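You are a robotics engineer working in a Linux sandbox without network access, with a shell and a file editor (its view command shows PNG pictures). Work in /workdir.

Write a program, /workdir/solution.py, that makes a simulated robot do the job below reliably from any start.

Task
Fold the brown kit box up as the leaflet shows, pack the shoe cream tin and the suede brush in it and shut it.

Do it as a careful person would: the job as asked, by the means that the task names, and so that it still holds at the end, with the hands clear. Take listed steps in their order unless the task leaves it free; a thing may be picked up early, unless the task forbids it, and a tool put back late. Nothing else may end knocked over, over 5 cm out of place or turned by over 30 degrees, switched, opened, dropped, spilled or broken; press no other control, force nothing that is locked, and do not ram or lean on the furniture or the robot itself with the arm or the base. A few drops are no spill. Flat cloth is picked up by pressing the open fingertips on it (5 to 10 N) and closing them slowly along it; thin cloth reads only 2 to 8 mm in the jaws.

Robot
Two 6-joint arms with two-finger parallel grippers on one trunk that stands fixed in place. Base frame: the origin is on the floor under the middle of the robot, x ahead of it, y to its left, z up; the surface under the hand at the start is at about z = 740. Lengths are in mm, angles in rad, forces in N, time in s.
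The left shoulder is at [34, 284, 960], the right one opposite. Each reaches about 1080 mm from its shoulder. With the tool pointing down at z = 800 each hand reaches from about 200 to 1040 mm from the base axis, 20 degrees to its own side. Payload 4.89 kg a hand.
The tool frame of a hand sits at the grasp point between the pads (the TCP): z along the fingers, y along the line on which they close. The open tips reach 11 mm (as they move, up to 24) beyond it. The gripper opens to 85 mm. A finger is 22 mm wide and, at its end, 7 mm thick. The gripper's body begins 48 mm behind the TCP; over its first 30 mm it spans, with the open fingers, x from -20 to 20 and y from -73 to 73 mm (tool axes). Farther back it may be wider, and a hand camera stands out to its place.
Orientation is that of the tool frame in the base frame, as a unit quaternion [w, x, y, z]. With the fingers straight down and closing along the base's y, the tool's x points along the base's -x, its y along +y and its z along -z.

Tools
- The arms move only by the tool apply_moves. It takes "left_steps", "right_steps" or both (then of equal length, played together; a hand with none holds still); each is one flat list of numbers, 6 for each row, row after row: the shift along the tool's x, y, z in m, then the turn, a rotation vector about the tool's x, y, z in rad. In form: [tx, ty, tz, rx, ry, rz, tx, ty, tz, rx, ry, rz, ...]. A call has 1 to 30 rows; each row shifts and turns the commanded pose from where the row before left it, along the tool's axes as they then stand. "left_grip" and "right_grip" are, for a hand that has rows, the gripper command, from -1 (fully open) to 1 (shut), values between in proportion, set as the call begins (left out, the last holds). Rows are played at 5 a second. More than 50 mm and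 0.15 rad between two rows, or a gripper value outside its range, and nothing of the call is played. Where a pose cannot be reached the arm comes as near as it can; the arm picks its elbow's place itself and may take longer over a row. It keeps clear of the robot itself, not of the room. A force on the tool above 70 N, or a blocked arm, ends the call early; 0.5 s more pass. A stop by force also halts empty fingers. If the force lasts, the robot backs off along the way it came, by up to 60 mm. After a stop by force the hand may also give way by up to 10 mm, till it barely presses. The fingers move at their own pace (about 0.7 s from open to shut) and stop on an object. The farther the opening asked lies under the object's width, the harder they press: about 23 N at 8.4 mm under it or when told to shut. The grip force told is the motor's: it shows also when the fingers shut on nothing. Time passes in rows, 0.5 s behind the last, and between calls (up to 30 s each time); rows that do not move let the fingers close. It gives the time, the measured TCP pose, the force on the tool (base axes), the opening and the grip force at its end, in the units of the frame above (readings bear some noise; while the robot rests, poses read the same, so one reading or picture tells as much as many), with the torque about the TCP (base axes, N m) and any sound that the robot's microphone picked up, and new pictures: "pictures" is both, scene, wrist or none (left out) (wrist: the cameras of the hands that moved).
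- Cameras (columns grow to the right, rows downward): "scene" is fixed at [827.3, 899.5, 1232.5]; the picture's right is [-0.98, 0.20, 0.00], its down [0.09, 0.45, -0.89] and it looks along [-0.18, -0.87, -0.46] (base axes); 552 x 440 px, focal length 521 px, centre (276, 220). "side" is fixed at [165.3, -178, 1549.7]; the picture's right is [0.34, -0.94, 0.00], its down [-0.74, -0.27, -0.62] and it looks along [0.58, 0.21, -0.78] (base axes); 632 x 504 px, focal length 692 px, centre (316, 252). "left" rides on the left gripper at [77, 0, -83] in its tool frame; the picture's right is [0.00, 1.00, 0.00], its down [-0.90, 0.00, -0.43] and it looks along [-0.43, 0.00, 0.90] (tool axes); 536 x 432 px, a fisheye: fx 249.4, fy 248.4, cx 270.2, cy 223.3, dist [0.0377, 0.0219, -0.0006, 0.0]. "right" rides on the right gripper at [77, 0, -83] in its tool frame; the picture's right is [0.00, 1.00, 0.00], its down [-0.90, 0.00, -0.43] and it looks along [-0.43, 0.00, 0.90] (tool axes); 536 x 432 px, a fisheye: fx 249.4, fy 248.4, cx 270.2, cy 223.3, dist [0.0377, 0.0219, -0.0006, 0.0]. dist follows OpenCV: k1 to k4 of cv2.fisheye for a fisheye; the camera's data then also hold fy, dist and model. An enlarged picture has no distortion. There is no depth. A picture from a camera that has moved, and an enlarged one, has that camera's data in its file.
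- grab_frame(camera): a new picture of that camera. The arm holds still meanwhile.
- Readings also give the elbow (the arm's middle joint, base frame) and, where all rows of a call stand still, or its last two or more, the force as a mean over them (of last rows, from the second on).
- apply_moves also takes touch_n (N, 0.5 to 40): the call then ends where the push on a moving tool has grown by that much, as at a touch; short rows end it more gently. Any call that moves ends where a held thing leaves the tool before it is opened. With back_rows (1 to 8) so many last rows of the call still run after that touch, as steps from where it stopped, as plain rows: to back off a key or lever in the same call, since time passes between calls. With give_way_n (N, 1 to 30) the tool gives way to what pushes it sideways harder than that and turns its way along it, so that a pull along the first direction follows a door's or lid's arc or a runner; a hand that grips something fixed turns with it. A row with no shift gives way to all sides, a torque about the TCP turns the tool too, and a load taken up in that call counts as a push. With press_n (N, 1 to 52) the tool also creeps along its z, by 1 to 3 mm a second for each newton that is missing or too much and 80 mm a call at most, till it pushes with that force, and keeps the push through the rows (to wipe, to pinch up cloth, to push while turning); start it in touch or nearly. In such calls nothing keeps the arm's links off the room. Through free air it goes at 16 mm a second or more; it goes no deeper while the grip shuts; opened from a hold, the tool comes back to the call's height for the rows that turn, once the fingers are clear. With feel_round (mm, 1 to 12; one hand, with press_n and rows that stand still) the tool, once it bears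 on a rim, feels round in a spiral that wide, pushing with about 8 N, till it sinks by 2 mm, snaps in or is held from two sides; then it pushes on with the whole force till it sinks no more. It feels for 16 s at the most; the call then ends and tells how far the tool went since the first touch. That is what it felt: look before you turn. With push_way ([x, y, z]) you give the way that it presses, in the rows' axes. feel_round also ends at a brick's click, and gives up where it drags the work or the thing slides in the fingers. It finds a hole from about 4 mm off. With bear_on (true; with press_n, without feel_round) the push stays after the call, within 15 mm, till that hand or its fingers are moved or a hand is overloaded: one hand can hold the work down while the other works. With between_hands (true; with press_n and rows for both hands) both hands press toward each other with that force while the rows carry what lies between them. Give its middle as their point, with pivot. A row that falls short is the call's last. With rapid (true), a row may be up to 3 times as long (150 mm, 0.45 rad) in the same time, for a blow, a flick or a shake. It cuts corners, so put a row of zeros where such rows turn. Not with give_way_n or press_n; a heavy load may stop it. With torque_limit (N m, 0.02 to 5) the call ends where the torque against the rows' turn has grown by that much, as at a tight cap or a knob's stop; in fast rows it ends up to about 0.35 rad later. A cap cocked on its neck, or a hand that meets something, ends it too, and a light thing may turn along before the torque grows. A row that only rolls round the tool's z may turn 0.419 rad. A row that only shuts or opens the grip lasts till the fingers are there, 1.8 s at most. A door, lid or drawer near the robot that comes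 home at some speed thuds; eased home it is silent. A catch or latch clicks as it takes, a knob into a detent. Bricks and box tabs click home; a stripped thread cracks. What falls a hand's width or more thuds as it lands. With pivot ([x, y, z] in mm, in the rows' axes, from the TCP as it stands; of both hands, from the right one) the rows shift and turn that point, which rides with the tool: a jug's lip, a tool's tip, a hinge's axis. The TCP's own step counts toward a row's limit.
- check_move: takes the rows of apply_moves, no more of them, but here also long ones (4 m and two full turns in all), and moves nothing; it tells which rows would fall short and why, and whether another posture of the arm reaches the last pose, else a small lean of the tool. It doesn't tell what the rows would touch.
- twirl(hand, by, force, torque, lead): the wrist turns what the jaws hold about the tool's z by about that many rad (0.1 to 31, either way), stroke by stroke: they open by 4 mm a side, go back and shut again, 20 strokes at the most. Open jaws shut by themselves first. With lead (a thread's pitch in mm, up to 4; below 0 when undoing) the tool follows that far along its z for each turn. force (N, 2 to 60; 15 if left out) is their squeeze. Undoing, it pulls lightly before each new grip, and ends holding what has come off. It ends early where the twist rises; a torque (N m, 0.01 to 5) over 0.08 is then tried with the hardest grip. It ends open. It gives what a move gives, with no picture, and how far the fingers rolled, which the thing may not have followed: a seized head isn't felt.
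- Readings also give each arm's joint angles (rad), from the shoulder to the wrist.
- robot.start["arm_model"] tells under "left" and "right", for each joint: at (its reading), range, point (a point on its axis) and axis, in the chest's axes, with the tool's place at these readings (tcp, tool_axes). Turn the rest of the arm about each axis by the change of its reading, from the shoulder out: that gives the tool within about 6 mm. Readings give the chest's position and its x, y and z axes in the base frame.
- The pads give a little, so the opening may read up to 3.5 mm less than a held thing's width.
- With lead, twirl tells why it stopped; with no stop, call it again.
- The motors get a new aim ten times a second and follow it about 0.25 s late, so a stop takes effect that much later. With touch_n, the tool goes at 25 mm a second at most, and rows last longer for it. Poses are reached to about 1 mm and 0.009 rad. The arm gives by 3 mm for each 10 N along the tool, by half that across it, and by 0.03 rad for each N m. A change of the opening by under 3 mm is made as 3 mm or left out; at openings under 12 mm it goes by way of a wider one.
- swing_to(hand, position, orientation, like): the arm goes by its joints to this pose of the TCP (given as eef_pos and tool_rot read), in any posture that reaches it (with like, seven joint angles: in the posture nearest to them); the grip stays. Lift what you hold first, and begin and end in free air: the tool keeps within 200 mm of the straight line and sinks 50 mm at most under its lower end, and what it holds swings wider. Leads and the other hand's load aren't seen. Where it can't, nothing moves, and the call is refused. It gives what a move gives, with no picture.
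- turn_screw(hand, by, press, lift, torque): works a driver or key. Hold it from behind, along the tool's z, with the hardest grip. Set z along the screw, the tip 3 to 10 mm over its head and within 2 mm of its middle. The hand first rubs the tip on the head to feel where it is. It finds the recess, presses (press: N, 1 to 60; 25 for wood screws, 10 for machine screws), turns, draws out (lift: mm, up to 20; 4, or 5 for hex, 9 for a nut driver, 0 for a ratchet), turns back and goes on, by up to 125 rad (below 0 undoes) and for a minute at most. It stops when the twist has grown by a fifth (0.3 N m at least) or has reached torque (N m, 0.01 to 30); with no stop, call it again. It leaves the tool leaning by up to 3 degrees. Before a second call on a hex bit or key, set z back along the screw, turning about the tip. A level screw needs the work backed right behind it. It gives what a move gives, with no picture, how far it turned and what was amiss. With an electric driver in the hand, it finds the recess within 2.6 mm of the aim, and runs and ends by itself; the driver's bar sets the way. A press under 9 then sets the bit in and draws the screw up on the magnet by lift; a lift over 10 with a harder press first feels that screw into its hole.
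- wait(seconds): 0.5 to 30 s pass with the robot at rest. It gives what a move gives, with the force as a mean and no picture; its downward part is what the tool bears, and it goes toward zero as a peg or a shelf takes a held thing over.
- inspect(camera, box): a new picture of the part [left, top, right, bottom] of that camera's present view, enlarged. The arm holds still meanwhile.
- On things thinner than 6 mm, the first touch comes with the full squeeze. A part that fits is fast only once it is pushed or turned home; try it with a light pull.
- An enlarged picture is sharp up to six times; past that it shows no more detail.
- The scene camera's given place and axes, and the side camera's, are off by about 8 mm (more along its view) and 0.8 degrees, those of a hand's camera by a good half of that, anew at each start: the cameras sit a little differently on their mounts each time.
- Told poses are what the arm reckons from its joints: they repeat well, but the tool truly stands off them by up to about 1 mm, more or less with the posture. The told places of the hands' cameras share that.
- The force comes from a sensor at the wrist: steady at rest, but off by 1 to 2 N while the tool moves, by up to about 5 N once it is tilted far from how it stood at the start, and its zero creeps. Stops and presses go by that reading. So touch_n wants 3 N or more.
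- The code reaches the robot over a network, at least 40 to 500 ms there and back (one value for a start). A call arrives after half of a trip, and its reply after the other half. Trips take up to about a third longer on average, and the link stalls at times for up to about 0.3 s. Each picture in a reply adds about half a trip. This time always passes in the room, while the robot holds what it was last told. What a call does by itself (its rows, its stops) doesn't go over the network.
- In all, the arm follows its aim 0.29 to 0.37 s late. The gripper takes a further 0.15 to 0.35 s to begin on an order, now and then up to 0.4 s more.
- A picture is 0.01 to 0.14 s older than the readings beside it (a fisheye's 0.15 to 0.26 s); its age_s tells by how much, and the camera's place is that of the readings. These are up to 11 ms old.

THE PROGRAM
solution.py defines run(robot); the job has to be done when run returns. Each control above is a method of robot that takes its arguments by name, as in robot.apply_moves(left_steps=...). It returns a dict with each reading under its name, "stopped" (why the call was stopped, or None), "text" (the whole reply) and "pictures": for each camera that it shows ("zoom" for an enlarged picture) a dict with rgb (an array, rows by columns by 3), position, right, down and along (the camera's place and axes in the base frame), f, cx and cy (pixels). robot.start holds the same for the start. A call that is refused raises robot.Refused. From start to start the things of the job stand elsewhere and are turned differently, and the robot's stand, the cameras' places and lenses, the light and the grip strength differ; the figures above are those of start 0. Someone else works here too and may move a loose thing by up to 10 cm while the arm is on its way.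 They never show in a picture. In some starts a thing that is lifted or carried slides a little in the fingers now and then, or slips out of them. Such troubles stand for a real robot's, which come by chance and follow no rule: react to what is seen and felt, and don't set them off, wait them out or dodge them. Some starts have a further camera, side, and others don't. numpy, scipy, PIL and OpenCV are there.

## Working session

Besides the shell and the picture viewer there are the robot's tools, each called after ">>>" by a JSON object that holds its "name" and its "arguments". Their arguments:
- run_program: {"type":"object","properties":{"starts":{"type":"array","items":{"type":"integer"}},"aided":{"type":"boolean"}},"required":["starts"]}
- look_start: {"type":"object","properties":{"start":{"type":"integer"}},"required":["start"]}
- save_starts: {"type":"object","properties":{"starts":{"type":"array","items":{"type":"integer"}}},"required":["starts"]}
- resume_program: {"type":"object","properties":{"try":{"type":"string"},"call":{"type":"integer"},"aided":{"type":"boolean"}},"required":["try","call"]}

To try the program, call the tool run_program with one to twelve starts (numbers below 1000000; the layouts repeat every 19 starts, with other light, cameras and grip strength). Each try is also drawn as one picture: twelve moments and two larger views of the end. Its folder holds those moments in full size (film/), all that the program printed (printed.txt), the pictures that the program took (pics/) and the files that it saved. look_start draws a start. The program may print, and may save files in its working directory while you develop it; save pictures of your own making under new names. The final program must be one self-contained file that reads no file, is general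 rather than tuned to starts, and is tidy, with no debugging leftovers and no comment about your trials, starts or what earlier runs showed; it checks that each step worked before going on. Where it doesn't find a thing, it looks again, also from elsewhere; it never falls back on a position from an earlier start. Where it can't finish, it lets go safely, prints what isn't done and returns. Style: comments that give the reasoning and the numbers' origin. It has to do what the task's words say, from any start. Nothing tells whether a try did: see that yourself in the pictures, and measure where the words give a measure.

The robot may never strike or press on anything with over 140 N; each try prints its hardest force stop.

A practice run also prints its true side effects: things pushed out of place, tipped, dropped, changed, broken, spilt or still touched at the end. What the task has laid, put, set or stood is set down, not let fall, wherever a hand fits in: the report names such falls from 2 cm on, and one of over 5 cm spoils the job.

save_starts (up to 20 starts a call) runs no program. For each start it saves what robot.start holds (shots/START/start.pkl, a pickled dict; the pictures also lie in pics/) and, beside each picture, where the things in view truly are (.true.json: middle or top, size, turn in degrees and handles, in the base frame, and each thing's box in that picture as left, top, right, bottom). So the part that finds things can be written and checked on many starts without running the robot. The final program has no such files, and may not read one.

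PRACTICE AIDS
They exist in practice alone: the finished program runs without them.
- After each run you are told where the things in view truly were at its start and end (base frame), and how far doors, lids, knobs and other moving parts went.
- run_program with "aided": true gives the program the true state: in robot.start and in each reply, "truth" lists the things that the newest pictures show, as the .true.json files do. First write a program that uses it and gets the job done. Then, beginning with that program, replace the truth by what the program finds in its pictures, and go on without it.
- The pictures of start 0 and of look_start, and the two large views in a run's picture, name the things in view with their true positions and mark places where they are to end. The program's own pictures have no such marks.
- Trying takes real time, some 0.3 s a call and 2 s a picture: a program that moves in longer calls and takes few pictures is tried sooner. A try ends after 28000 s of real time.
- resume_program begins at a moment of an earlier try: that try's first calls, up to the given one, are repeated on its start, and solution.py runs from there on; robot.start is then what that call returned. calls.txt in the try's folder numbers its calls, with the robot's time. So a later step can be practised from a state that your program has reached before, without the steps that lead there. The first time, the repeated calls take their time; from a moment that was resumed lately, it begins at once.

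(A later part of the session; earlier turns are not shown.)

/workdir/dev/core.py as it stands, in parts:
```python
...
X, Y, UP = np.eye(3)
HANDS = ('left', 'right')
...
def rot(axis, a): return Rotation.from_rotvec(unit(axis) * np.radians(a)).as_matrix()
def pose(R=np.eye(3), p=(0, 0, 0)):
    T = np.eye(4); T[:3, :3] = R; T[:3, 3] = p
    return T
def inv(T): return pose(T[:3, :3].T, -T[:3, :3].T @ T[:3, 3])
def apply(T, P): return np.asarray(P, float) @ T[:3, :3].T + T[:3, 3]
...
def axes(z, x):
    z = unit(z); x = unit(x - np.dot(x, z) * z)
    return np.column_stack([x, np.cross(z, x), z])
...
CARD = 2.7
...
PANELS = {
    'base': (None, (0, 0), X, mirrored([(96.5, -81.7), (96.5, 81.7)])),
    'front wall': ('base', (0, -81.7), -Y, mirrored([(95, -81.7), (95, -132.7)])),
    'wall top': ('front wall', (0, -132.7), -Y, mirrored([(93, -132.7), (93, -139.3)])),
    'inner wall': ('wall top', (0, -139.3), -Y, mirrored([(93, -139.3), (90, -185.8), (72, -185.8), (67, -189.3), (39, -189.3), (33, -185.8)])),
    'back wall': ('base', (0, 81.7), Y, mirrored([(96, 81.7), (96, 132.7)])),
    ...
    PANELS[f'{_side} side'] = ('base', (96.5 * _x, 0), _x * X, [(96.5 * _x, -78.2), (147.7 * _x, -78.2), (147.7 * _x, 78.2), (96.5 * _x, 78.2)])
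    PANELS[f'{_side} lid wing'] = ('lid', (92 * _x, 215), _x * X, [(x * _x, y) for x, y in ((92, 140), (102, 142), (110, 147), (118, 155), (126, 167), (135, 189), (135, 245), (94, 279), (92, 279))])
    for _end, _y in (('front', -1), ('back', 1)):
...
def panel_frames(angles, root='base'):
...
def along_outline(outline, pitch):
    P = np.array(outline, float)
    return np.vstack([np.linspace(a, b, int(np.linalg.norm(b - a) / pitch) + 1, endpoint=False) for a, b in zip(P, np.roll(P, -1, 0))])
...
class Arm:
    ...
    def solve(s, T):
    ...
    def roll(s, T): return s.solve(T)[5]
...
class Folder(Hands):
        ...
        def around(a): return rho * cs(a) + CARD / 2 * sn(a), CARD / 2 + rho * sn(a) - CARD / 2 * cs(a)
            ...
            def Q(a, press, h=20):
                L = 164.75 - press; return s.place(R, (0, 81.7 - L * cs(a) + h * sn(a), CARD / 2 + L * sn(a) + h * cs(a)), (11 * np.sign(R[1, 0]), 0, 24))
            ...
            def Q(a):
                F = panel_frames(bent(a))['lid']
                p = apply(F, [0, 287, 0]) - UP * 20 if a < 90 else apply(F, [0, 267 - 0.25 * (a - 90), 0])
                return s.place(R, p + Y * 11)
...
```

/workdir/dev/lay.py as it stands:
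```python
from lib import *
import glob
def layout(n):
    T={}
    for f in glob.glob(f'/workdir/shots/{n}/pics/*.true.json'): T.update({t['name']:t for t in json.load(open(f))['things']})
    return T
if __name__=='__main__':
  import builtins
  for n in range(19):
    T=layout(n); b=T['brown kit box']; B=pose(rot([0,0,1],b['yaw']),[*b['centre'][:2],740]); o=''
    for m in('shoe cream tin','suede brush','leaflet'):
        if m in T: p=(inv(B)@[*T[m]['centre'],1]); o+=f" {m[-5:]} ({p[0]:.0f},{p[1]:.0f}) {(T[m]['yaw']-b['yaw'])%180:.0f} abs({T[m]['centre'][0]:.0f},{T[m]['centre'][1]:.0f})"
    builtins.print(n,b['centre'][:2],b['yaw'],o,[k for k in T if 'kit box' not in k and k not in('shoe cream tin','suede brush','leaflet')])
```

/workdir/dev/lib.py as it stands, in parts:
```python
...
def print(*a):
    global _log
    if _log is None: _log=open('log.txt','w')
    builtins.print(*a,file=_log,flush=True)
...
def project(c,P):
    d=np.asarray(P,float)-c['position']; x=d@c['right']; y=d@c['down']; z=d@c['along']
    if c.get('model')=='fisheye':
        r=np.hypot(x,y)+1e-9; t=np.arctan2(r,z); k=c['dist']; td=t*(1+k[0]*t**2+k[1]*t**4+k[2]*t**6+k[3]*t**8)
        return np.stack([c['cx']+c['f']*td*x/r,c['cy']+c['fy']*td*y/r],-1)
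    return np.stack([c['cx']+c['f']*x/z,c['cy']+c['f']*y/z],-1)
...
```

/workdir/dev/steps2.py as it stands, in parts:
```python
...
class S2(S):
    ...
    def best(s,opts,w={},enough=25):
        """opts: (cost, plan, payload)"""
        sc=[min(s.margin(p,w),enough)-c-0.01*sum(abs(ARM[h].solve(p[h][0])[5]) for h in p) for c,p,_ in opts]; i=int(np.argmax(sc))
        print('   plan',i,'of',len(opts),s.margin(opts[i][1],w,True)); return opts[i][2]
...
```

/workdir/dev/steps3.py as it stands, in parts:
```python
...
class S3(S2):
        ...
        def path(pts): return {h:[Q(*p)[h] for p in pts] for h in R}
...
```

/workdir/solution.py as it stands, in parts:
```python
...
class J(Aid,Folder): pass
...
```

View /workdir/tmp/m.png

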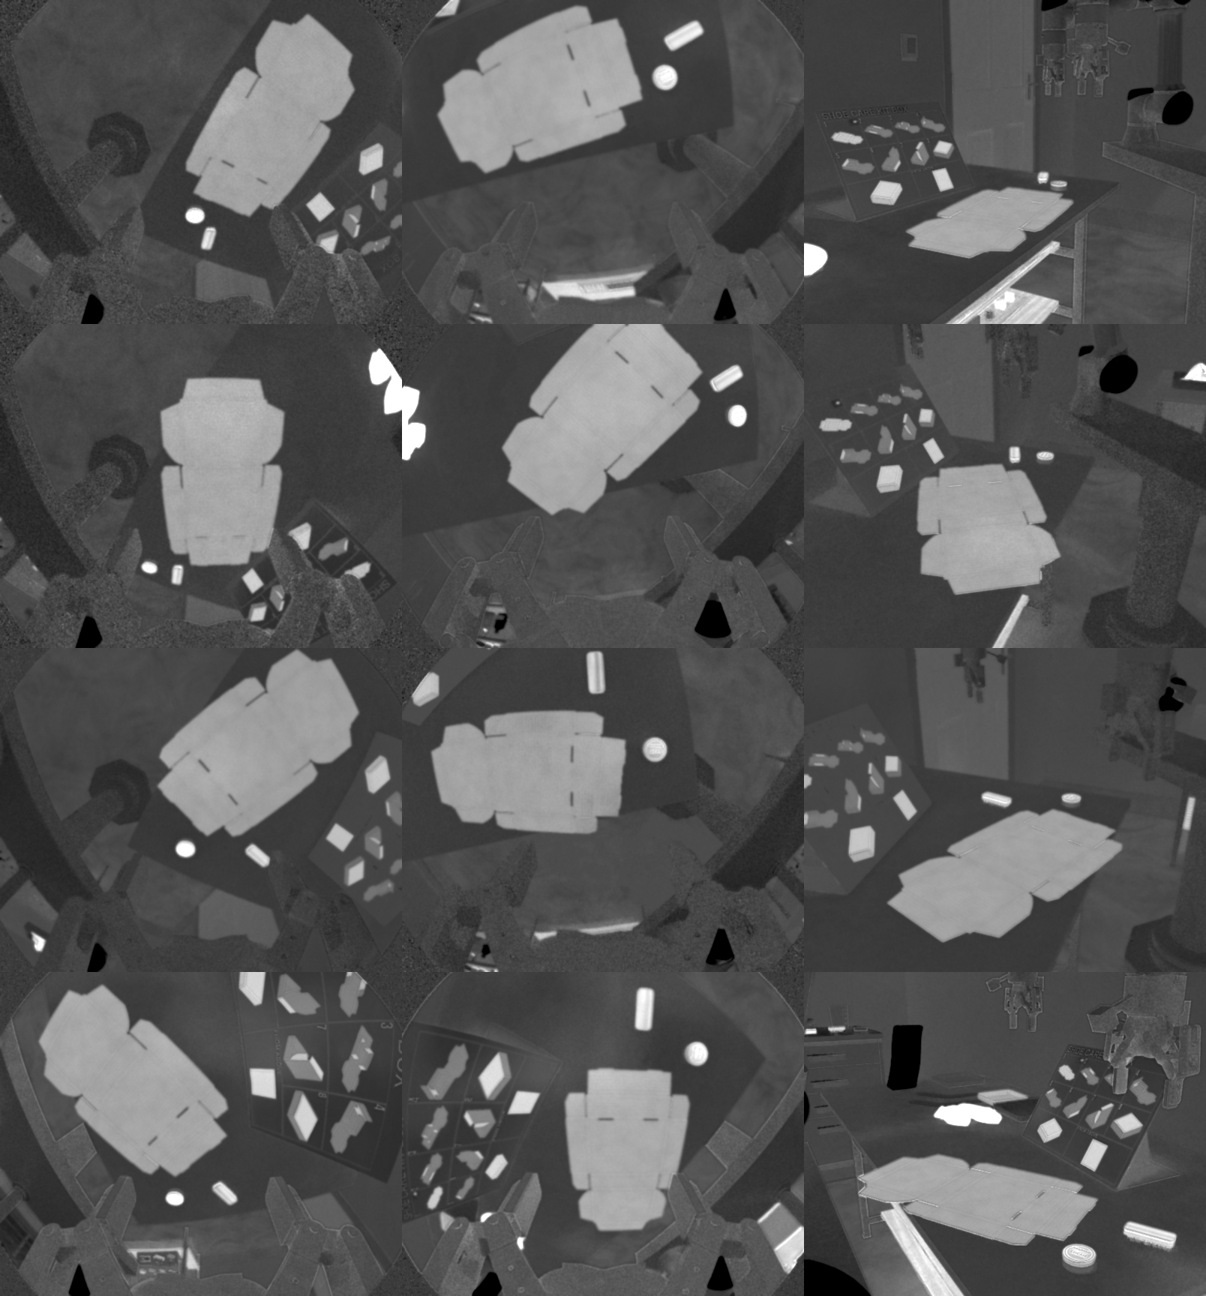

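```bash
cd /workdir && cat > dev/see.py <<'E'
from core import *
from scipy.ndimage import map_coordinates

BROWN = 0.19
def sample(image, uv):
    return map_coordinates(image, np.reshape(uv, (-1, 2)).T[::-1], order=1).reshape(uv.shape[:-1])
def flat_pose(x, y, z, yaw): return pose(rot(UP, yaw), [x, y, z])
def yaw_of(T): return np.degrees(np.arctan2(T[1, 0], T[0, 0]))

class Camera:
    def __init__(s, name):
        s.mount = np.zeros(6); s.grey = None
        s.doubt = np.repeat([4, 0.5] if name in HANDS else [10, 1], 3)

class View:
    def __init__(s, camera, picture):
        s.camera, s.lens = camera, picture
        s.told = pose(axes(picture['along'], picture['right']), picture['position'])
        rgb = cv2.GaussianBlur(picture['rgb'].astype(np.float32), (0, 0), 0.7); s.bright = rgb.mean(2)
        lit = (s.bright > 70) & (s.bright < 235)
        grey = camera.grey or np.percentile(rgb[lit, 0] / (rgb[lit, 2] + 1), 20); s.grey = grey
        s.warm = rgb[..., 0] - grey * rgb[..., 2]; s.brown = s.warm / (s.bright + 20)
    def pixels(s, P):
        m = s.camera.mount; c = s.lens
        x, y, z = np.moveaxis(apply(inv(s.told @ pose(Rotation.from_rotvec(np.radians(m[3:])).as_matrix(), m[:3])), P), -1, 0)
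        r = np.hypot(x, y) + 1e-9; t = np.minimum(np.arctan2(r, z), 1.45)
        d = t * (1 + sum(k * t ** (2 * i + 2) for i, k in enumerate(c['dist']))) if c.get('model') == 'fisheye' else np.tan(t)
        return np.stack([c['cx'] + c['f'] * d * x / r, c['cy'] + c.get('fy', c['f']) * d * y / r], -1)

def top_view(views, image, corner, z, pitch, shape):
    """mean of image(view) on the level plane z, and how many views see each cell"""
    P = np.dstack([*np.meshgrid(corner[0] + pitch * np.arange(shape[1]), corner[1] + pitch * np.arange(shape[0])), np.full(shape, z)])
    total, count = np.zeros(shape, np.float32), np.zeros(shape, np.float32)
    for v in views:
        uv = v.pixels(P); seen = sample(v.bright, uv) > 45
        total += seen * sample(image(v).astype(np.float32), uv); count += seen
    return total / np.maximum(count, 1), count

RIM = {n: np.array([[*p, z] for z in (0, CARD) for p in along_outline(P[3], 7)]).reshape(2, -1, 3) for n, P in PANELS.items()}
def rims(box, angles, root='base'):
    F = panel_frames(angles, root); return [apply(box @ F[n], RIM[n]) for n in PANELS]
def silhouette(outlines, shape):
    mask = np.zeros(shape, np.uint8)
    for o in outlines:
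        for ring in (*o, np.vstack([o[0], o[0][:1], o[1][:1], o[1][::-1]])): cv2.fillPoly(mask, [np.round(ring * 16).astype(np.int32)], 1, shift=4)
    return mask

def find_blank(views, table):
    corner, pitch, n = np.array([0, -700]), 5, 280
    card, seen = top_view(views, lambda v: (v.brown > BROWN) & (v.brown < 0.52), corner, table, pitch, (n, n))
    image = np.where(seen > 0, 2 * card - 1, 0).astype(np.float32); best = (0, None)
    for yaw in range(0, 360, 3):
        mask = silhouette([o[..., :2] / pitch + 76 for o in rims(flat_pose(0, 0, 0, yaw), {})], (153, 153)).astype(np.float32)
        ring = cv2.dilate(mask, np.ones((11, 11))) - mask
        _, score, _, at = cv2.minMaxLoc(cv2.matchTemplate(image, (mask / mask.sum() - ring / ring.sum()) / 2, cv2.TM_CCORR))
        if score > best[0]: best = score, flat_pose(*corner + pitch * (np.array(at) + 76), table, yaw)
    return best

def edge_matches(view, outlines, reach):
    """Where the picture's card ends, along the normals of the model's silhouette."""
    uv = [view.pixels(o) for o in outlines]; mask = silhouette(uv, view.bright.shape).astype(np.float32)
    tangent = np.vstack([np.roll(o[1], -1, 0) - o[1] for o in uv]); before = np.vstack([o[1] - np.roll(o[1], 1, 0) for o in uv])
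    length = np.linalg.norm(tangent, axis=1) + 1e-6; straight = (tangent * before).sum(1) > 0.95 * length * np.linalg.norm(before, axis=1)
    normal = tangent[:, ::-1] * [1, -1] / length[:, None]; uv = np.concatenate(uv, 1); count = len(normal)
    index = np.tile(np.arange(count), 2); normal = np.vstack([normal, -normal])
    face = (((uv[1] - uv[0])[index] * normal).sum(1) > 0).astype(int); p = uv[face, index]
    def across(image, steps, keep=slice(None)): return sample(image, p[keep, None] + normal[keep, None] * np.array(steps)[:, None])
    keep = np.tile(straight & (length > 1), 2) & (across(mask, (2.5, 4.5, 7)).max(1) < 0.1) & (across(mask, (-2, -4)).min(1) > 0.9)
    steps = np.arange(-reach - 4, reach + 4.1, 0.5); brown, warm, bright = (across(m, steps, keep) for m in (view.brown, view.warm, view.bright))
    inside, outside = slice(0, -12), slice(12, None)
    step = (brown[:, inside] > BROWN + 0.04) & (brown[:, outside] < BROWN - 0.04) & (bright[:, outside] > 0.3 * bright[:, inside] + 10)
    drop = np.maximum(warm[:, 5:-7] - warm[:, 7:-5], 0) * step
    middle = steps[6:-6]; peak = np.argmax(drop * (1 - 0.5 * abs(middle) / (reach + 1)), 1)
    weight = drop ** 2 * (abs(middle - middle[peak, None]) < 2); found = weight.sum(1) > 0
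    offset = (weight * middle).sum(1) / np.maximum(weight.sum(1), 1e-9)
    in_sight = bright[:, abs(steps) < 5].min(1) > 45
    face, index, normal, p = face[keep], index[keep], normal[keep], p[keep]
    return face[found], index[found], normal[found], ((p * normal).sum(1) + offset)[found], offset[found], index[in_sight], (found & (abs(offset) < 2))[in_sight]

def fit(views, box, angles, free={}, root='base', calibrate=False, reaches=(16, 12, 8, 5, 4, 3)):
    cameras = list({id(v.camera): v.camera for v in views}.values()) if calibrate else []
    start = np.concatenate([[*box[:3, 3], yaw_of(box)], [angles.get(n, 0) for n in free], *[c.mount for c in cameras]])
    doubt = np.concatenate([[30, 30, 3 if calibrate else 1e-3, 10], list(free.values()), *[c.doubt for c in cameras]])
    def unpack(q):
        for i, c in enumerate(cameras): c.mount = q[4 + len(free) + 6 * i:][:6]
        return flat_pose(*q[:4]), {**angles, **dict(zip(free, q[4:]))}
    q = start.copy()
    for reach in reaches:
        outlines = rims(*unpack(q), root); matches = [edge_matches(v, outlines, reach) for v in views]
        def misses(q):
            P = np.concatenate(rims(*unpack(q), root), 1)
            return np.concatenate([(v.pixels(P[face, index]) * normal).sum(1) - edge for v, (face, index, normal, edge, *_) in zip(views, matches)])
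        r = misses(q); J = np.column_stack([misses(q + 0.05 * e) - r for e in np.eye(len(q))]) / 0.05; d = np.zeros(len(q))
        for _ in range(6):
            w = 0.3 / (1 + ((r + J @ d) / (reach / 4)) ** 2); H = J.T @ (J * w[:, None]) + np.diag(doubt ** -2.)
            d = -np.linalg.solve(H, J.T @ (w * r) + (q - start) / doubt ** 2)
        q = q + d
    box, angles = unpack(q); good = np.concatenate([m[-1] for m in matches])
    return box, angles, good.mean() if len(good) else 0, np.sqrt(np.diag(np.linalg.inv(H))), r + J @ d
E
cat > tmp/v2.py <<'E'
import sys,pickle,time; sys.path.insert(0,'dev')
from see import *
np.set_printoptions(precision=2,suppress=True,linewidth=200)
def truebox(t):
    P=[];Q=[]
    for n,(par,h,o,_) in PANELS.items():
        if n in('left side','right side','front wall','back wall','lid','lid flap','wall top','inner wall') and 'brown kit box '+n in t: P.append(h); Q.append(t['brown kit box '+n]['pivot'][:2])
    P=np.array(P,float); Q=np.array(Q,float); p=P-P.mean(0); q=Q-Q.mean(0)
    R=rot(UP,np.degrees(np.arctan2((p[:,0]*q[:,1]-p[:,1]*q[:,0]).sum(),(p*q).sum())))
    return pose(R,[*(Q.mean(0)-R[:2,:2]@P.mean(0)),740])
def err(B,T): D=inv(T)@B; return np.array([*D[:3,3],yaw_of(D)])
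if __name__=='__main__':
  for n in (4,8,10,13,18):
    v,t=pickle.load(open(f'runs/033_start{n}/views.pkl','rb')); st=pickle.load(open(f'shots/{n}/start.pkl','rb'))
    C={k:Camera(k) for k in('left','right','scene','side')}; T=truebox(t)
    t0=time.time(); S=[View(C[k],p) for k,p in st['pictures'].items() if k!='side']; sc,B=find_blank(S,740); print(n,'coarse',round(sc,2),err(B,T),round(time.time()-t0,1))
    Vs=[View(C[h],p) for h,_,p in v]
    for h in HANDS:
        C[h].mount=np.zeros(6); b,a,g,sd,r=fit([x for x in Vs if x.camera is C[h]],B,{},calibrate=True); print('  ',h,err(b,T),round(g,2),len(r),r.std().round(2),r.mean().round(2),C[h].mount)
    for c in C.values(): c.mount=np.zeros(6)
    t0=time.time(); b,a,g,sd,r=fit(Vs+[x for x in S if x.camera is C['scene']],B,{},calibrate=True); print('   all',err(b,T),round(g,2),r.std().round(2),sd[:4],C['scene'].mount,round(time.time()-t0,1))
    print('   singles',*[err(fit([x],b,{},reaches=(4,3))[0],b)[[0,1,3]].round(1) for x in Vs])
E
python3 tmp/v2.py
```

```text
4 coarse 0.87 [ 3.79 10.1   0.    1.67] 1.7
   left [-0.58 -0.49  0.42  0.04] 0.92 713 0.67 -0.04 [-1.74 -1.87 -0.15  0.09 -0.01  0.38]
   right [ 0.78 -1.8   1.3  -0.21] 0.97 626 0.58 -0.09 [ 1.22  1.59  3.4   0.18  0.2  -0.17]
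   all [ 0.08 -1.31  1.22 -0.14] 0.94 0.64 [0.21 0.32 2.03 0.11] [ 0.93 -2.01 -1.03  0.21  0.46  0.43] 0.6
   singles [-0.3 -0.  -0. ] [-0.1  0.5 -0.1] [-0.1  0.4 -0.1] [-0.2  0.1 -0. ] [ 0.2 -0.5  0.1] [0. 0. 0.] [-0.  -0.9  0.1] [ 0.4 -0.3  0. ]
8 coarse 0.86 [-1.17 -2.21  0.   -0.47] 1.9
   left [-0.82 -2.06  0.57 -0.2 ] 0.94 797 0.75 -0.14 [-0.23 -1.05  0.78 -0.05 -0.2   0.13]
   right [ 0.53 -2.59 -2.28 -0.05] 0.95 698 0.71 -0.1 [ 1.43  2.85 -3.22 -0.2   0.31  0.14]
   all [ 0.   -2.1  -0.91  0.13] 0.95 0.76 [0.15 0.2  2.03 0.09] [ 4.11  2.14  6.31 -0.49 -0.15  0.13] 0.7
   singles [ 0.   0.6 -0. ] [-0.3 -0.3 -0.1] [-0.4  0.5 -0. ] [-0.5  0.3 -0. ] [-0.1 -0.4  0. ] [ 0.4  0.5 -0. ] [ 0.4 -1.3  0.1] [ 0.3 -0.4  0. ]
10 coarse 0.83 [-3.67  6.14  0.    1.32] 1.7
   left [ 0.82 -0.41  2.9   0.  ] 0.94 778 0.85 -0.05 [-1.69  0.81  6.14 -0.2  -0.22 -0.05]
   right [ 0.34 -1.59  0.45 -0.01] 0.96 642 0.66 -0.06 [-5.49  2.16  1.84 -0.31 -0.19 -0.2 ]
   all [ 0.85 -0.96  2.52 -0.11] 0.95 0.78 [0.22 0.22 2.03 0.1 ] [-3.75  3.97 -4.14 -0.03  0.11  0.19] 0.6
   singles [-0.1  0.4  0. ] [ 0.3  0.4 -0. ] [ 0.1  0.8 -0. ] [-0.1  0.2  0. ] [-0.1 -1.   0. ] [-0.2 -0.7 -0.1] [-0.1 -0.7  0. ] [ 0. -0. -0.]
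13 coarse 0.86 [-6.79 -3.53  0.   -0.66] 1.7
   left [ 0.72 -1.44 -1.81  0.11] 0.95 744 0.73 0.0 [-1.64 -3.8  -5.53  0.15 -0.44  0.46]
   right [ 1.66 -1.64  0.21 -0.06] 0.91 589 0.68 -0.06 [ 2.12  3.66  2.15 -0.41  0.49 -0.17]
   all [ 1.28 -1.54 -1.08 -0.04] 0.93 0.71 [0.32 0.29 2.03 0.12] [-1.6   1.31  6.15  0.24 -0.61  0.09] 0.6
   singles [-0.2  0.1 -0. ] [ 0.   0.2 -0. ] [-0.   0.2 -0.1] [-0.2  0.   0. ] [ 0.1 -0.1  0.1] [ 0.1 -0.1  0.1] [ 0.1 -0.5  0.1] [ 0.1 -0.2 -0.1]
18 coarse 0.81 [ -7.7  -13.06   0.     2.1 ] 1.7
   left [ 0.95 -2.08  1.68 -0.14] 0.95 763 0.67 -0.1 [ 2.12 -0.59  2.98 -0.31 -0.   -0.04]
   right [ 1.54 -2.29  0.49 -0.11] 0.96 626 0.67 -0.06 [ 1.29  0.48  1.24 -0.25 -0.31 -0.02]
   all [ 0.97 -2.2   1.46 -0.06] 0.96 0.68 [0.28 0.28 2.04 0.11] [-3.62 -5.81  7.15  0.53 -0.16 -0.28] 0.7
   singles [ 0.   0.4 -0.1] [-0.1 -0.3 -0. ] [-0.2  0.1 -0. ] [-0.1 -0.1 -0.1] [-0.1  0.5  0.1] [ 0.2 -0.   0. ] [ 0.1 -0.5  0. ] [ 0.1 -0.   0.1]
```

```bash
cd /workdir && cat > tmp/v3.py <<'E'
import sys; sys.path.insert(0,'tmp')
from v2 import *
from PIL import Image
acc=0;cnt=0
for n in (4,8,10,13,18):
    v,t=pickle.load(open(f'runs/033_start{n}/views.pkl','rb'))
    C={k:Camera(k) for k in HANDS}; T=truebox(t); Vs=[View(C[h],p) for h,_,p in v]
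    b,a,g,sd,r=fit(Vs,T,{},calibrate=True)
    xs,ys=np.meshgrid(np.arange(-165,165,.5),np.arange(345,-205,-.5)); P=apply(b,np.dstack([xs,ys,0*xs+1.8]))
    for V in Vs:
        uv=V.pixels(P); w=(sample(V.bright,uv)>70)*np.exp(-((uv-[268,216])**2).sum(2)/2/110**2)
        acc=acc+w*np.dstack([sample(V.brown,uv)*500+30,sample(V.bright,uv)]).transpose(2,0,1); cnt=cnt+w
im=np.clip(acc/cnt,0,255).astype(np.uint8); out=[]
for k in (0,1):
  I=np.dstack([im[k]]*3).copy()
  if k==0:
    for p in PANELS.values(): cv2.polylines(I,[np.round((np.array(p[3])*[2,-2]+[330,690])*16).astype(np.int32)],True,(255,0,0),1,cv2.LINE_AA,4)
  out.append(I)
Image.fromarray(np.hstack(out)).save('tmp/m.png')
B=(acc/cnt)[0]
def edge(p,d):
    s=np.arange(-6,6,.1); q=np.array(p)+np.outer(s,d); val=sample(B,q*[2,-2]+[330,690]); h=(val[0]+val[-1])/2; return round(float(s[np.argmax(val<h)]),1)
for name,p,d in(('side',(147.7,0),(1,0)),('earx',(145.3,-100),(1,0)),('earx b',(145.3,100),(1,0)),('ear y',(118,-137),(0,-1)),('ear y b',(125,137),(0,1)),('iw',(0,-185.8),(0,-1)),('iw2',(80,-185.8),(0,-1)),('tab',(53,-189.3),(0,-1)),('iw x',(91.5,-162),(1,0)),('wing',(135,215),(1,0)),('wingd',(114.5,262),(.64,.77)),('wingc',(126,167),(.86,-.5)),('flap',(30,329),(0,1)),('flapx',(80.7,308.5),(.96,.29))):
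    print(name,edge(p,np.array(d)),edge((-p[0],p[1]),np.array([-d[0],d[1]])))
E
python3 tmp/v3.py
```

```text
side 0.2 -0.1
earx 0.6 0.5
earx b 0.5 0.5
ear y 0.4 0.1
ear y b 0.9 1.0
iw 1.5 1.5
iw2 1.4 1.4
tab 1.0 1.1
iw x 0.9 1.0
wing 0.1 0.3
wingd 3.4 3.3
wingc -0.8 -0.9
flap 0.7 0.7
flapx 0.7 0.4
```

View /workdir/tmp/m.png

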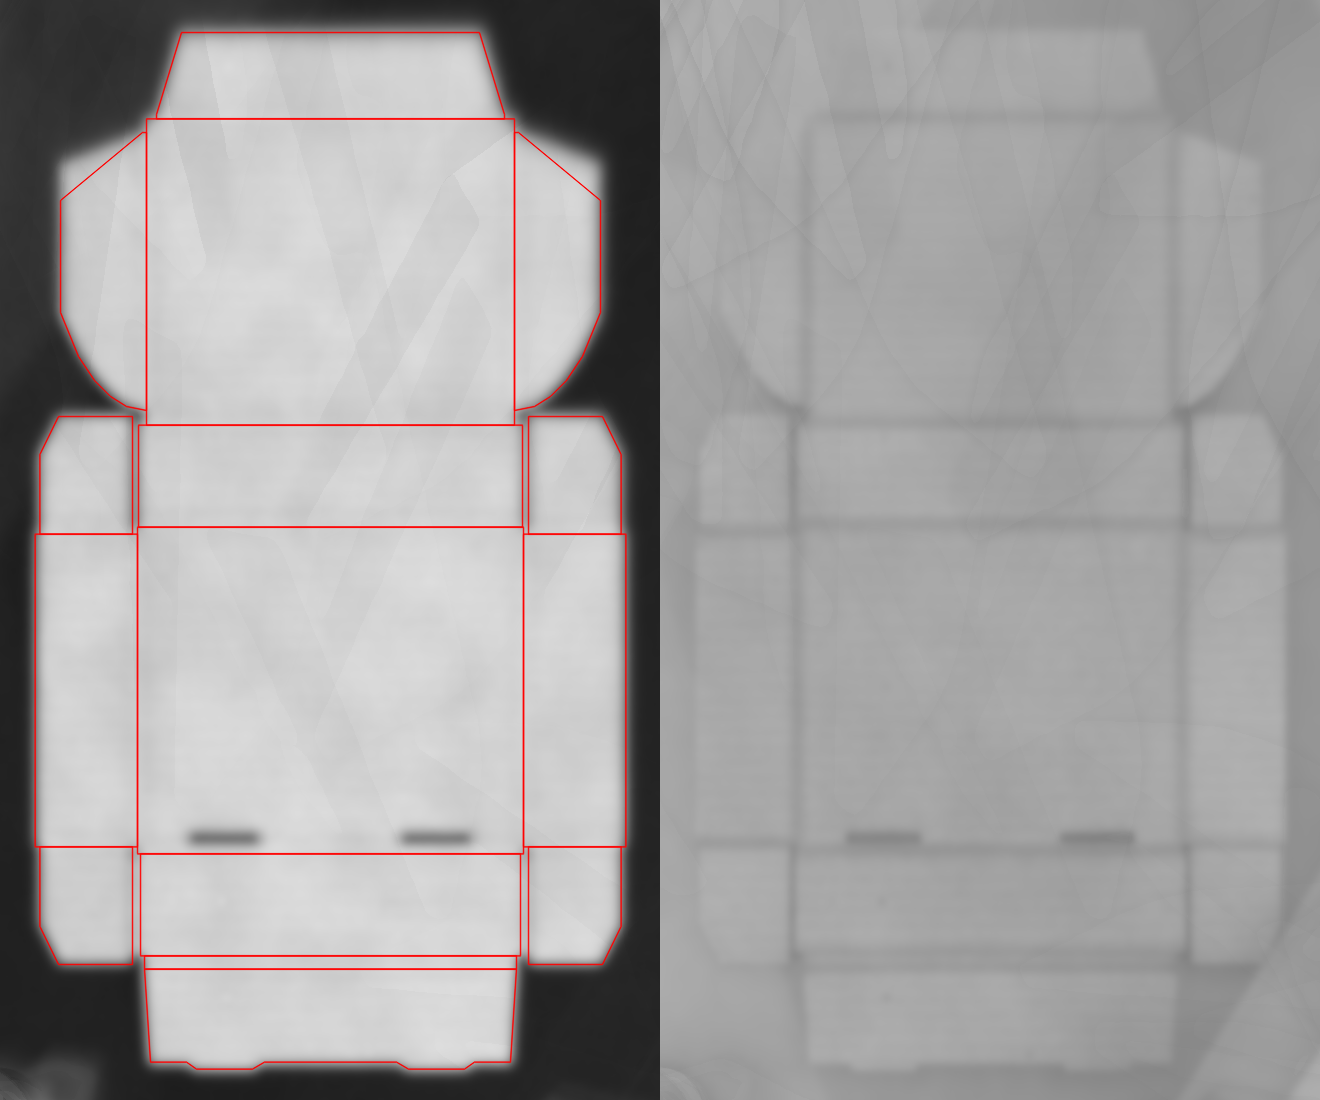

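```bash
cd /workdir && sed -i 's/(135, 189), (135, 245), (94, 279), (92, 279)/(135, 191), (135, 264), (92, 279)/; s/(118, 155), (126, 167)/(118, 155), (125, 167)/; s/(90, -185.8), (72, -185.8), (67, -189.3), (39, -189.3), (33, -185.8)/(90.5, -187.5), (72, -187.5), (67, -191), (39, -191), (33, -187.5)/' dev/core.py && python3 tmp/v3.py | tr '\n' ';' && python3 tmp/v2.py | grep -v singles
```

```text
side 0.4 0.1;earx 0.8 0.7;earx b 0.7 0.7;ear y 1.0 0.7;ear y b 0.7 0.8;iw 2.1 2.1;iw2 2.0 2.0;tab 1.7 1.8;iw x 1.0 1.2;wing 0.3 0.4;wingd 3.4 3.4;wingc -0.6 -0.7;flap 0.7 0.7;flapx 0.8 0.5;4 coarse 0.88 [7.05 6.31 0.   1.67] 2.0
   left [-0.48  0.3   0.12  0.11] 0.94 715 0.37 0.04 [-1.7  -2.26 -0.83  0.06 -0.01  0.35]
   right [ 0.83 -0.9   1.02 -0.2 ] 1.0 624 0.15 -0.01 [ 0.99  1.81  2.92  0.19  0.22 -0.17]
   all [ 0.19 -0.51  0.79 -0.12] 0.97 0.3 [0.2  0.29 2.03 0.1 ] [-0.28 -1.24 -3.19  0.22  0.49  0.39] 0.7
8 coarse 0.87 [-0.17 -7.11  0.   -0.47] 1.8
   left [-0.66 -1.81  0.36 -0.14] 0.99 806 0.37 -0.03 [-0.48 -1.21  0.19 -0.06 -0.17  0.07]
   right [ 0.6  -2.06 -2.54 -0.08] 0.99 698 0.25 0.0 [ 0.77  3.22 -3.53 -0.16  0.37  0.18]
   all [ 0.06 -1.77 -1.2   0.11] 0.99 0.37 [0.15 0.18 2.02 0.08] [ 3.4   4.12  6.27 -0.38 -0.12  0.07] 0.7
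10 coarse 0.84 [-3.67  6.14  0.    1.32] 1.7
   left [0.83 0.17 2.68 0.07] 0.98 774 0.46 0.03 [-1.8   0.54  5.53 -0.22 -0.2  -0.13]
   right [ 0.39 -0.68  0.14 -0.  ] 0.99 643 0.36 0.03 [-5.79  2.51  1.47 -0.28 -0.18 -0.19]
   all [ 0.85 -0.27  2.24 -0.07] 0.99 0.47 [0.21 0.21 2.03 0.1 ] [-4.11  5.76 -4.57  0.05  0.11 -0.  ] 0.9
13 coarse 0.87 [-6.79 -3.53  0.   -0.66] 1.8
   left [ 0.65 -0.65 -2.11  0.12] 0.97 739 0.45 0.06 [-1.66 -3.9  -6.13  0.15 -0.43  0.46]
   right [ 1.36 -0.83 -0.09 -0.01] 0.94 587 0.27 0.03 [ 1.88  4.39  1.81 -0.33  0.52 -0.19]
   all [ 1.08 -0.74 -1.42  0.01] 0.96 0.38 [0.31 0.27 2.03 0.11] [-3.42  3.58  5.85  0.35 -0.52  0.06] 0.7
18 coarse 0.82 [ -7.7  -13.06   0.     2.1 ] 1.8
   left [ 0.84 -1.41  1.45 -0.13] 0.98 767 0.31 -0.02 [ 2.26 -0.91  2.34 -0.35 -0.02 -0.04]
   right [ 1.48 -1.16  0.23 -0.09] 0.99 625 0.36 0.02 [ 1.39  0.42  0.67 -0.29 -0.32 -0.04]
   all [ 0.96 -1.31  1.11 -0.07] 0.99 0.45 [0.27 0.27 2.03 0.1 ] [-2.37 -6.06  5.77  0.51 -0.23 -0.23] 0.7
```

```bash
cd /workdir && cat > tmp/v4.py <<'E'
import sys; sys.path.insert(0,'tmp')
from v2 import *
from PIL import Image
def load(n):
    v,t=pickle.load(open(f'runs/033_start{n}/views.pkl','rb')); st=pickle.load(open(f'shots/{n}/start.pkl','rb'))
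    C={k:Camera(k) for k in HANDS+('scene',)}; T=truebox(t); pics=[(h,p) for h,_,p in v]+[('scene',st['pictures']['scene'])]
    Vs=[View(C[h],p) for h,p in pics]; b,a,g,sd,r=fit(Vs,T,{},calibrate=True)
    ring=apply(b,np.array([[x,y,0] for x in(-165,165) for y in range(-130,280,10)]+[[x,y,0] for y in(-205,345) for x in range(-100,100,10)]))
    for h,c in C.items():
        rs=[]
        for V in Vs:
            if V.camera is c:
                uv=V.pixels(ring); ok=sample(V.bright,uv)>70; r=(sample(V.warm,uv)/ (sample(V.lens['rgb'][...,2].astype(float),uv)+1))[ok]+V.grey; rs.append(np.median(r))
        print(h,np.round(rs,3),np.round([V.grey for V in Vs if V.camera is c],3),end=' '); c.grey=np.median(rs)
    print()
    return [View(C[h],p) for h,p in pics],b,t
if __name__=='__main__':
  cols=[]
  for n in (4,8,10,13,18):
    Vs,b,t=load(n); a=(b[:2,3]-600,740,4,(300,300))
    m1,c=top_view(Vs,lambda v:v.brown,*a); m2,_=top_view(Vs,lambda v:v.bright/np.percentile(v.bright,99),*a)
    cols.append(np.vstack([np.clip(m1*1500+60,0,255)[::-1],np.clip(m2*255,0,255)[::-1],(c*28)[::-1]]))
  Image.fromarray(np.hstack(cols).astype(np.uint8)).save('tmp/m.png')
E
python3 tmp/v4.py
```

```text
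left [1.03 1.05 1.03 1.03] [1.04 1.02 1.03 1.03] right [1.1  1.11 1.1  1.11] [1.1  1.1  1.1  1.11] scene [1.16] [1.15] 
left [1.05 1.05 1.05 1.05] [1.05 1.04 1.04 1.05] right [1.09 1.09 1.09 1.09] [1.09 1.08 1.08 1.09] scene [0.99] [0.98] 
left [1.05 1.05 1.05 1.04] [1.04 1.04 1.04 1.04] right [0.99 0.99 0.99 0.99] [0.99 0.99 0.99 0.99] scene [1.13] [1.11] 
left [0.93 0.93 0.93 0.93] [0.93 0.92 0.92 0.92] right [0.95 0.94 0.94 0.94] [0.94 0.94 0.94 0.94] scene [0.97] [0.96] 
left [1.15 1.2  1.15 1.17] [1.14 1.13 1.13 1.13] right [1.21 1.22 1.2  1.21] [1.2 1.2 1.2 1.2] scene [1.16] [1.14] 
```

View /workdir/tmp/m.png

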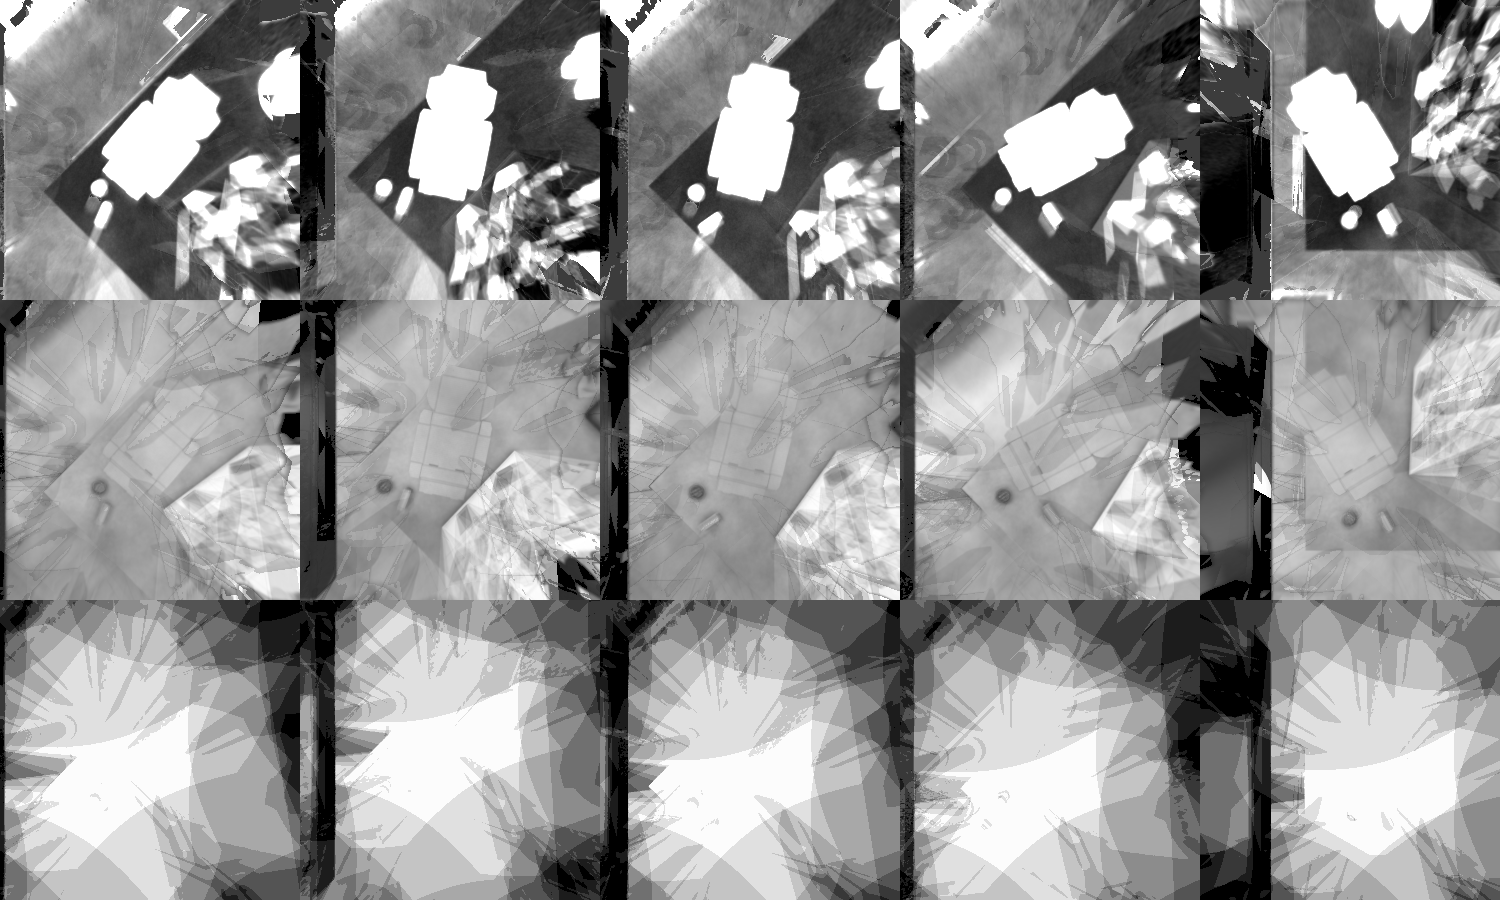

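```bash
cd /workdir && python3 - <<'E'
s=open('dev/see.py').read()
a=s.index('def top_view'); b=s.index('RIM =')
s=s[:a]+'''class Plan:
    """A square grid on a level plane."""
    def __init__(s, centre, z, half, pitch):
        s.pitch, s.corner, s.z = pitch, np.array(centre[:2]) - half, z; line = np.arange(0, 2 * half, pitch)
        s.points = np.dstack([*np.meshgrid(s.corner[0] + line, s.corner[1] + line), np.full((len(line),) * 2, z)])
    def mean(s, views, image, least=1):
        total, count = np.zeros((2, *s.points.shape[:2]), np.float32)
        for v in views:
            uv = v.pixels(s.points); seen = sample(v.seen, uv)
            total += seen * sample(image(v).astype(np.float32), uv); count += seen
        return np.where(count > least - 0.5, total / np.maximum(count, 0.5), np.nan)
    def match(s, image, inside, around, yaws, half):
        """The place and yaw at which a shape stands out best: its mean less that of its surround."""
        n = int(half / s.pitch); line = np.arange(-n, n + 1) * s.pitch; x, y = np.meshgrid(line, line); best = (-1, None)
        known = np.isfinite(image).astype(np.float32); image = np.nan_to_num(image).astype(np.float32)
        for yaw in yaws:
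            u, v = x * cs(yaw) + y * sn(yaw), y * cs(yaw) - x * sn(yaw); a = inside(u, v); means = []
            for mask in (a, around(u, v) & ~a):
                total, count = (cv2.filter2D(m, -1, (mask / mask.sum()).astype(np.float32), borderType=cv2.BORDER_CONSTANT) for m in (image, known))
                means.append((total / np.maximum(count, 0.01), count))
            _, score, _, at = cv2.minMaxLoc((means[0][0] - means[1][0]) * np.minimum(1, np.minimum(means[0][1], means[1][1]) / 0.8))
            if score > best[0]: best = score, flat_pose(*s.corner + s.pitch * np.array(at), s.z, yaw)
        return best

'''+s[b:]
a=s.index('def find_blank'); b=s.index('def edge_matches')
s=s[:a]+'''def covered(view, outlines): return silhouette([view.pixels(o) for o in outlines], view.bright.shape)

def find_blank(views, table):
    plan = Plan((650, 0), table, 700, 5)
    flat = silhouette([o[..., :2] / 2 + 250 for o in rims(np.eye(4), {})], (500, 500)); wide = cv2.dilate(flat, np.ones((25, 25)))
    def shape(mask): return lambda u, v: sample(mask, np.dstack([u, v]) / 2 + 250) > 0
    return plan.match(plan.mean(views, lambda v: (v.brown > BROWN) & (v.brown < 0.52)), shape(flat), shape(wide), range(0, 360, 3), 380)

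def find_leaflet(views, box):
    plan = Plan(box[:3, 3], box[2, 3], 700, 5); white = plan.mean(views, lambda v: v.bright / np.percentile(v.bright, 99), 2)
    return plan.match(white, lambda u, v: (abs(u) < 210) & (v > 0) & (v < 20), lambda u, v: (abs(u) < 260) & (v > -20) & (v < 20), range(0, 360, 2), 265)

def find_top(views, box):
    plan = Plan(box[:3, 3], box[2, 3], 520, 4)
    grey = cv2.morphologyEx((plan.mean(views, lambda v: v.brown, 3) < 0.018).astype(np.uint8), cv2.MORPH_OPEN, np.ones((5, 5)))
    label = cv2.connectedComponents(grey)[1]
    near = cv2.dilate(silhouette([(o[..., :2] - plan.corner) / plan.pitch for o in rims(box, {})], grey.shape), np.ones((11, 11)))
    touch = np.bincount(label[near > 0]); touch[0] = 0
    return cv2.convexHull(plan.points[np.isin(label, np.flatnonzero(touch > 0.2 * touch.max()))][:, :2].astype(np.float32))

THINGS = {'suede brush': (85, 30, 24), 'shoe cream tin': (54, 54, 21)}
def find_thing(views, name, centre, half, hidden):
    length, width, height = THINGS[name]; plan = Plan(centre, centre[2] + height - 1, half, 2)
    def stands_out(v):
        table = np.median(v.bright[(abs(v.brown) < 0.02) & (v.bright > 60)])
        return ((v.brown > 0.25) | (v.brown > 0.06) & (v.bright > 1.3 * table)) & (cv2.dilate(covered(v, hidden), np.ones((5, 5))) == 0)
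    def shape(more):
        if length == width: return lambda u, v: np.hypot(u, v) < width / 2 + more
        return lambda u, v: (abs(u) < length / 2 + more) & (abs(v) < width / 2 + more)
    return plan.match(plan.mean(views, stands_out), shape(0), shape(12), [0] if length == width else range(0, 180, 3), 64)

def board(leaflet):
    P = along_outline([(-210, 0), (210, 0), (210, 297), (-210, 297)], 20)
    return apply(leaflet, np.stack([np.column_stack([P[:, 0], P[:, 1] * sn(27), P[:, 1] * cs(27)])] * 2))

'''+s[b:]
s=s.replace("s.brown = s.warm / (s.bright + 20)\n","s.brown = s.warm / (s.bright + 20)\n        s.seen = ((s.bright > 45) | (s.brown > 0.3)).astype(np.float32)\n")
open('dev/see.py','w').write(s)
E
cat > tmp/v5.py <<'E'
import sys; sys.path.insert(0,'tmp')
from v2 import *
from PIL import Image
import lay
cols=[]
for n in (4,8,10,13,18):
    v,t=pickle.load(open(f'runs/033_start{n}/views.pkl','rb')); st=pickle.load(open(f'shots/{n}/start.pkl','rb')); t={**lay.layout(n),**t}
    C={k:Camera(k) for k in HANDS+('scene',)}; T=truebox(t); pics=[(h,p) for h,_,p in v]+[('scene',st['pictures']['scene'])]
    t0=time.time(); sc,B=find_blank([View(C[k],p) for k,p in st['pictures'].items() if k!='side'],740); print(n,'coarse',round(sc,2),err(B,T),round(time.time()-t0,1))
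    Vs=[View(C[h],p) for h,p in pics]; b,a,g,sd,r=fit(Vs,B,{},calibrate=True); t0=time.time()
    sc,L=find_leaflet(Vs,b); print('  leaflet',round(sc,2),apply(L,[0,96.5,0]),round(yaw_of(L)),t.get('leaflet',{}).get('centre'),t.get('leaflet',{}).get('yaw'),round(time.time()-t0,1))
    hull=find_top(Vs,b); plan=Plan(b[:3,3],740,600,3); I=np.dstack([np.clip(np.nan_to_num(plan.mean(Vs,lambda v:v.brown*700+v.bright*.5)),0,255).astype(np.uint8)]*3).copy()
    def draw(P,c): cv2.polylines(I,[np.round((np.reshape(P,(-1,P.shape[-1]))[:,:2]-plan.corner)/3).astype(np.int32)],True,c,1)
    draw(hull,(255,0,0)); draw(board(L),(0,255,0))
    for name in THINGS:
        t0=time.time(); sc,P=find_thing(Vs[:8],name,b[:3,3],480,rims(b,{})+[board(L)]); print('  ',name,round(sc,2),P[:2,3]-t[name]['centre'][:2],round((yaw_of(P)-t[name]['yaw']+90)%180-90),round(time.time()-t0,1),end='')
        print('  singles',*[f'{s:.2f}/{np.linalg.norm(Q[:2,3]-P[:2,3]):.0f}' for s,Q in [find_thing([V],name,[*P[:2,3],740],140,rims(b,{})+[board(L)]) for V in Vs]])
    cols.append(I[::-1])
Image.fromarray(np.hstack(cols)).save('tmp/m.png')
E
python3 tmp/v5.py
```

```text
4 coarse 0.86 [ 3.8 10.1  0.   1.7] 9.8
  leaflet 0.25 [1032.1 -123.8  740.8] -144 None None 12.6
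   suede brush 0.83 [0.4 0.3] -1 11.3  singles 0.71/7 0.92/0 0.80/4 0.88/3 0.86/3 0.86/0 0.91/0 0.84/2 0.76/58
   shoe cream tin 0.69 [1.4 0.3] -62 0.7  singles 0.92/3 0.53/87 0.91/2 0.95/0 0.92/0 0.95/0 0.53/89 0.93/0 0.63/22
8 coarse 0.84 [-1.2 -2.2  0.  -0.5] 9.9
  leaflet 0.25 [ 805.7 -261.8  738.8] -134 [806.0, -257.0, 873.0] -134.0 12.8
   suede brush 0.76 [ 2.3 -0.8] 1 11.6  singles 0.75/8 0.87/2 0.81/3 0.78/3 0.92/2 0.85/3 0.88/2 0.53/13 0.81/2
   shoe cream tin 0.71 [ 1.3 -1.8] -48 0.6  singles 0.91/4 0.94/0 0.87/4 0.57/98 0.55/96 0.91/2 0.92/2 0.88/2 0.76/6
10 coarse 0.81 [-3.7  6.1  0.   1.3] 10.0
  leaflet 0.27 [ 956.  -119.   742.2] -126 [950.0, -120.0, 873.0] -125.0 12.6
   suede brush 0.84 [0.9 1.7] 1 12.3  singles 0.66/4 0.92/0 0.71/2 0.87/0 0.92/3 0.90/0 0.92/3 0.88/0 0.57/47
   shoe cream tin 0.85 [1.9 0.7] -23 0.6  singles 0.94/2 0.82/2 0.90/2 0.92/0 0.60/2 0.93/2 0.88/2 0.93/2 0.66/7
13 coarse 0.83 [-6.8 -3.5  0.  -0.7] 11.6
  leaflet 0.41 [267.6 209.3 738.6] -90 None None 13.8
   suede brush 0.76 [ 0.1 -1.7] 1 12.4  singles 0.00/198 0.88/2 0.82/8 0.91/2 0.75/4 0.92/3 0.91/2 0.91/2 0.57/4
   shoe cream tin 0.79 [1.1 0.3] -35 0.6  singles 0.92/3 0.63/2 0.94/2 0.93/2 0.89/3 0.91/2 0.27/4 0.91/3 0.79/9
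18 coarse 0.79 [-10.3 -17.3   0.    2.1] 9.7
  leaflet 0.23 [272.9 289.5 741.1] -90 [819.0, 258.0, 873.0] -93.0 13.0
   suede brush 0.83 [2.4 0.5] 2 12.8  singles 0.83/6 0.91/2 0.77/2 0.85/0 0.79/2 0.86/0 0.92/0 0.83/0 0.64/3
   shoe cream tin 0.63 [2.4 0.5] 63 0.7  singles 0.90/2 0.48/138 0.88/2 0.49/138 0.85/0 0.94/0 0.49/6 0.67/4 0.81/3
```

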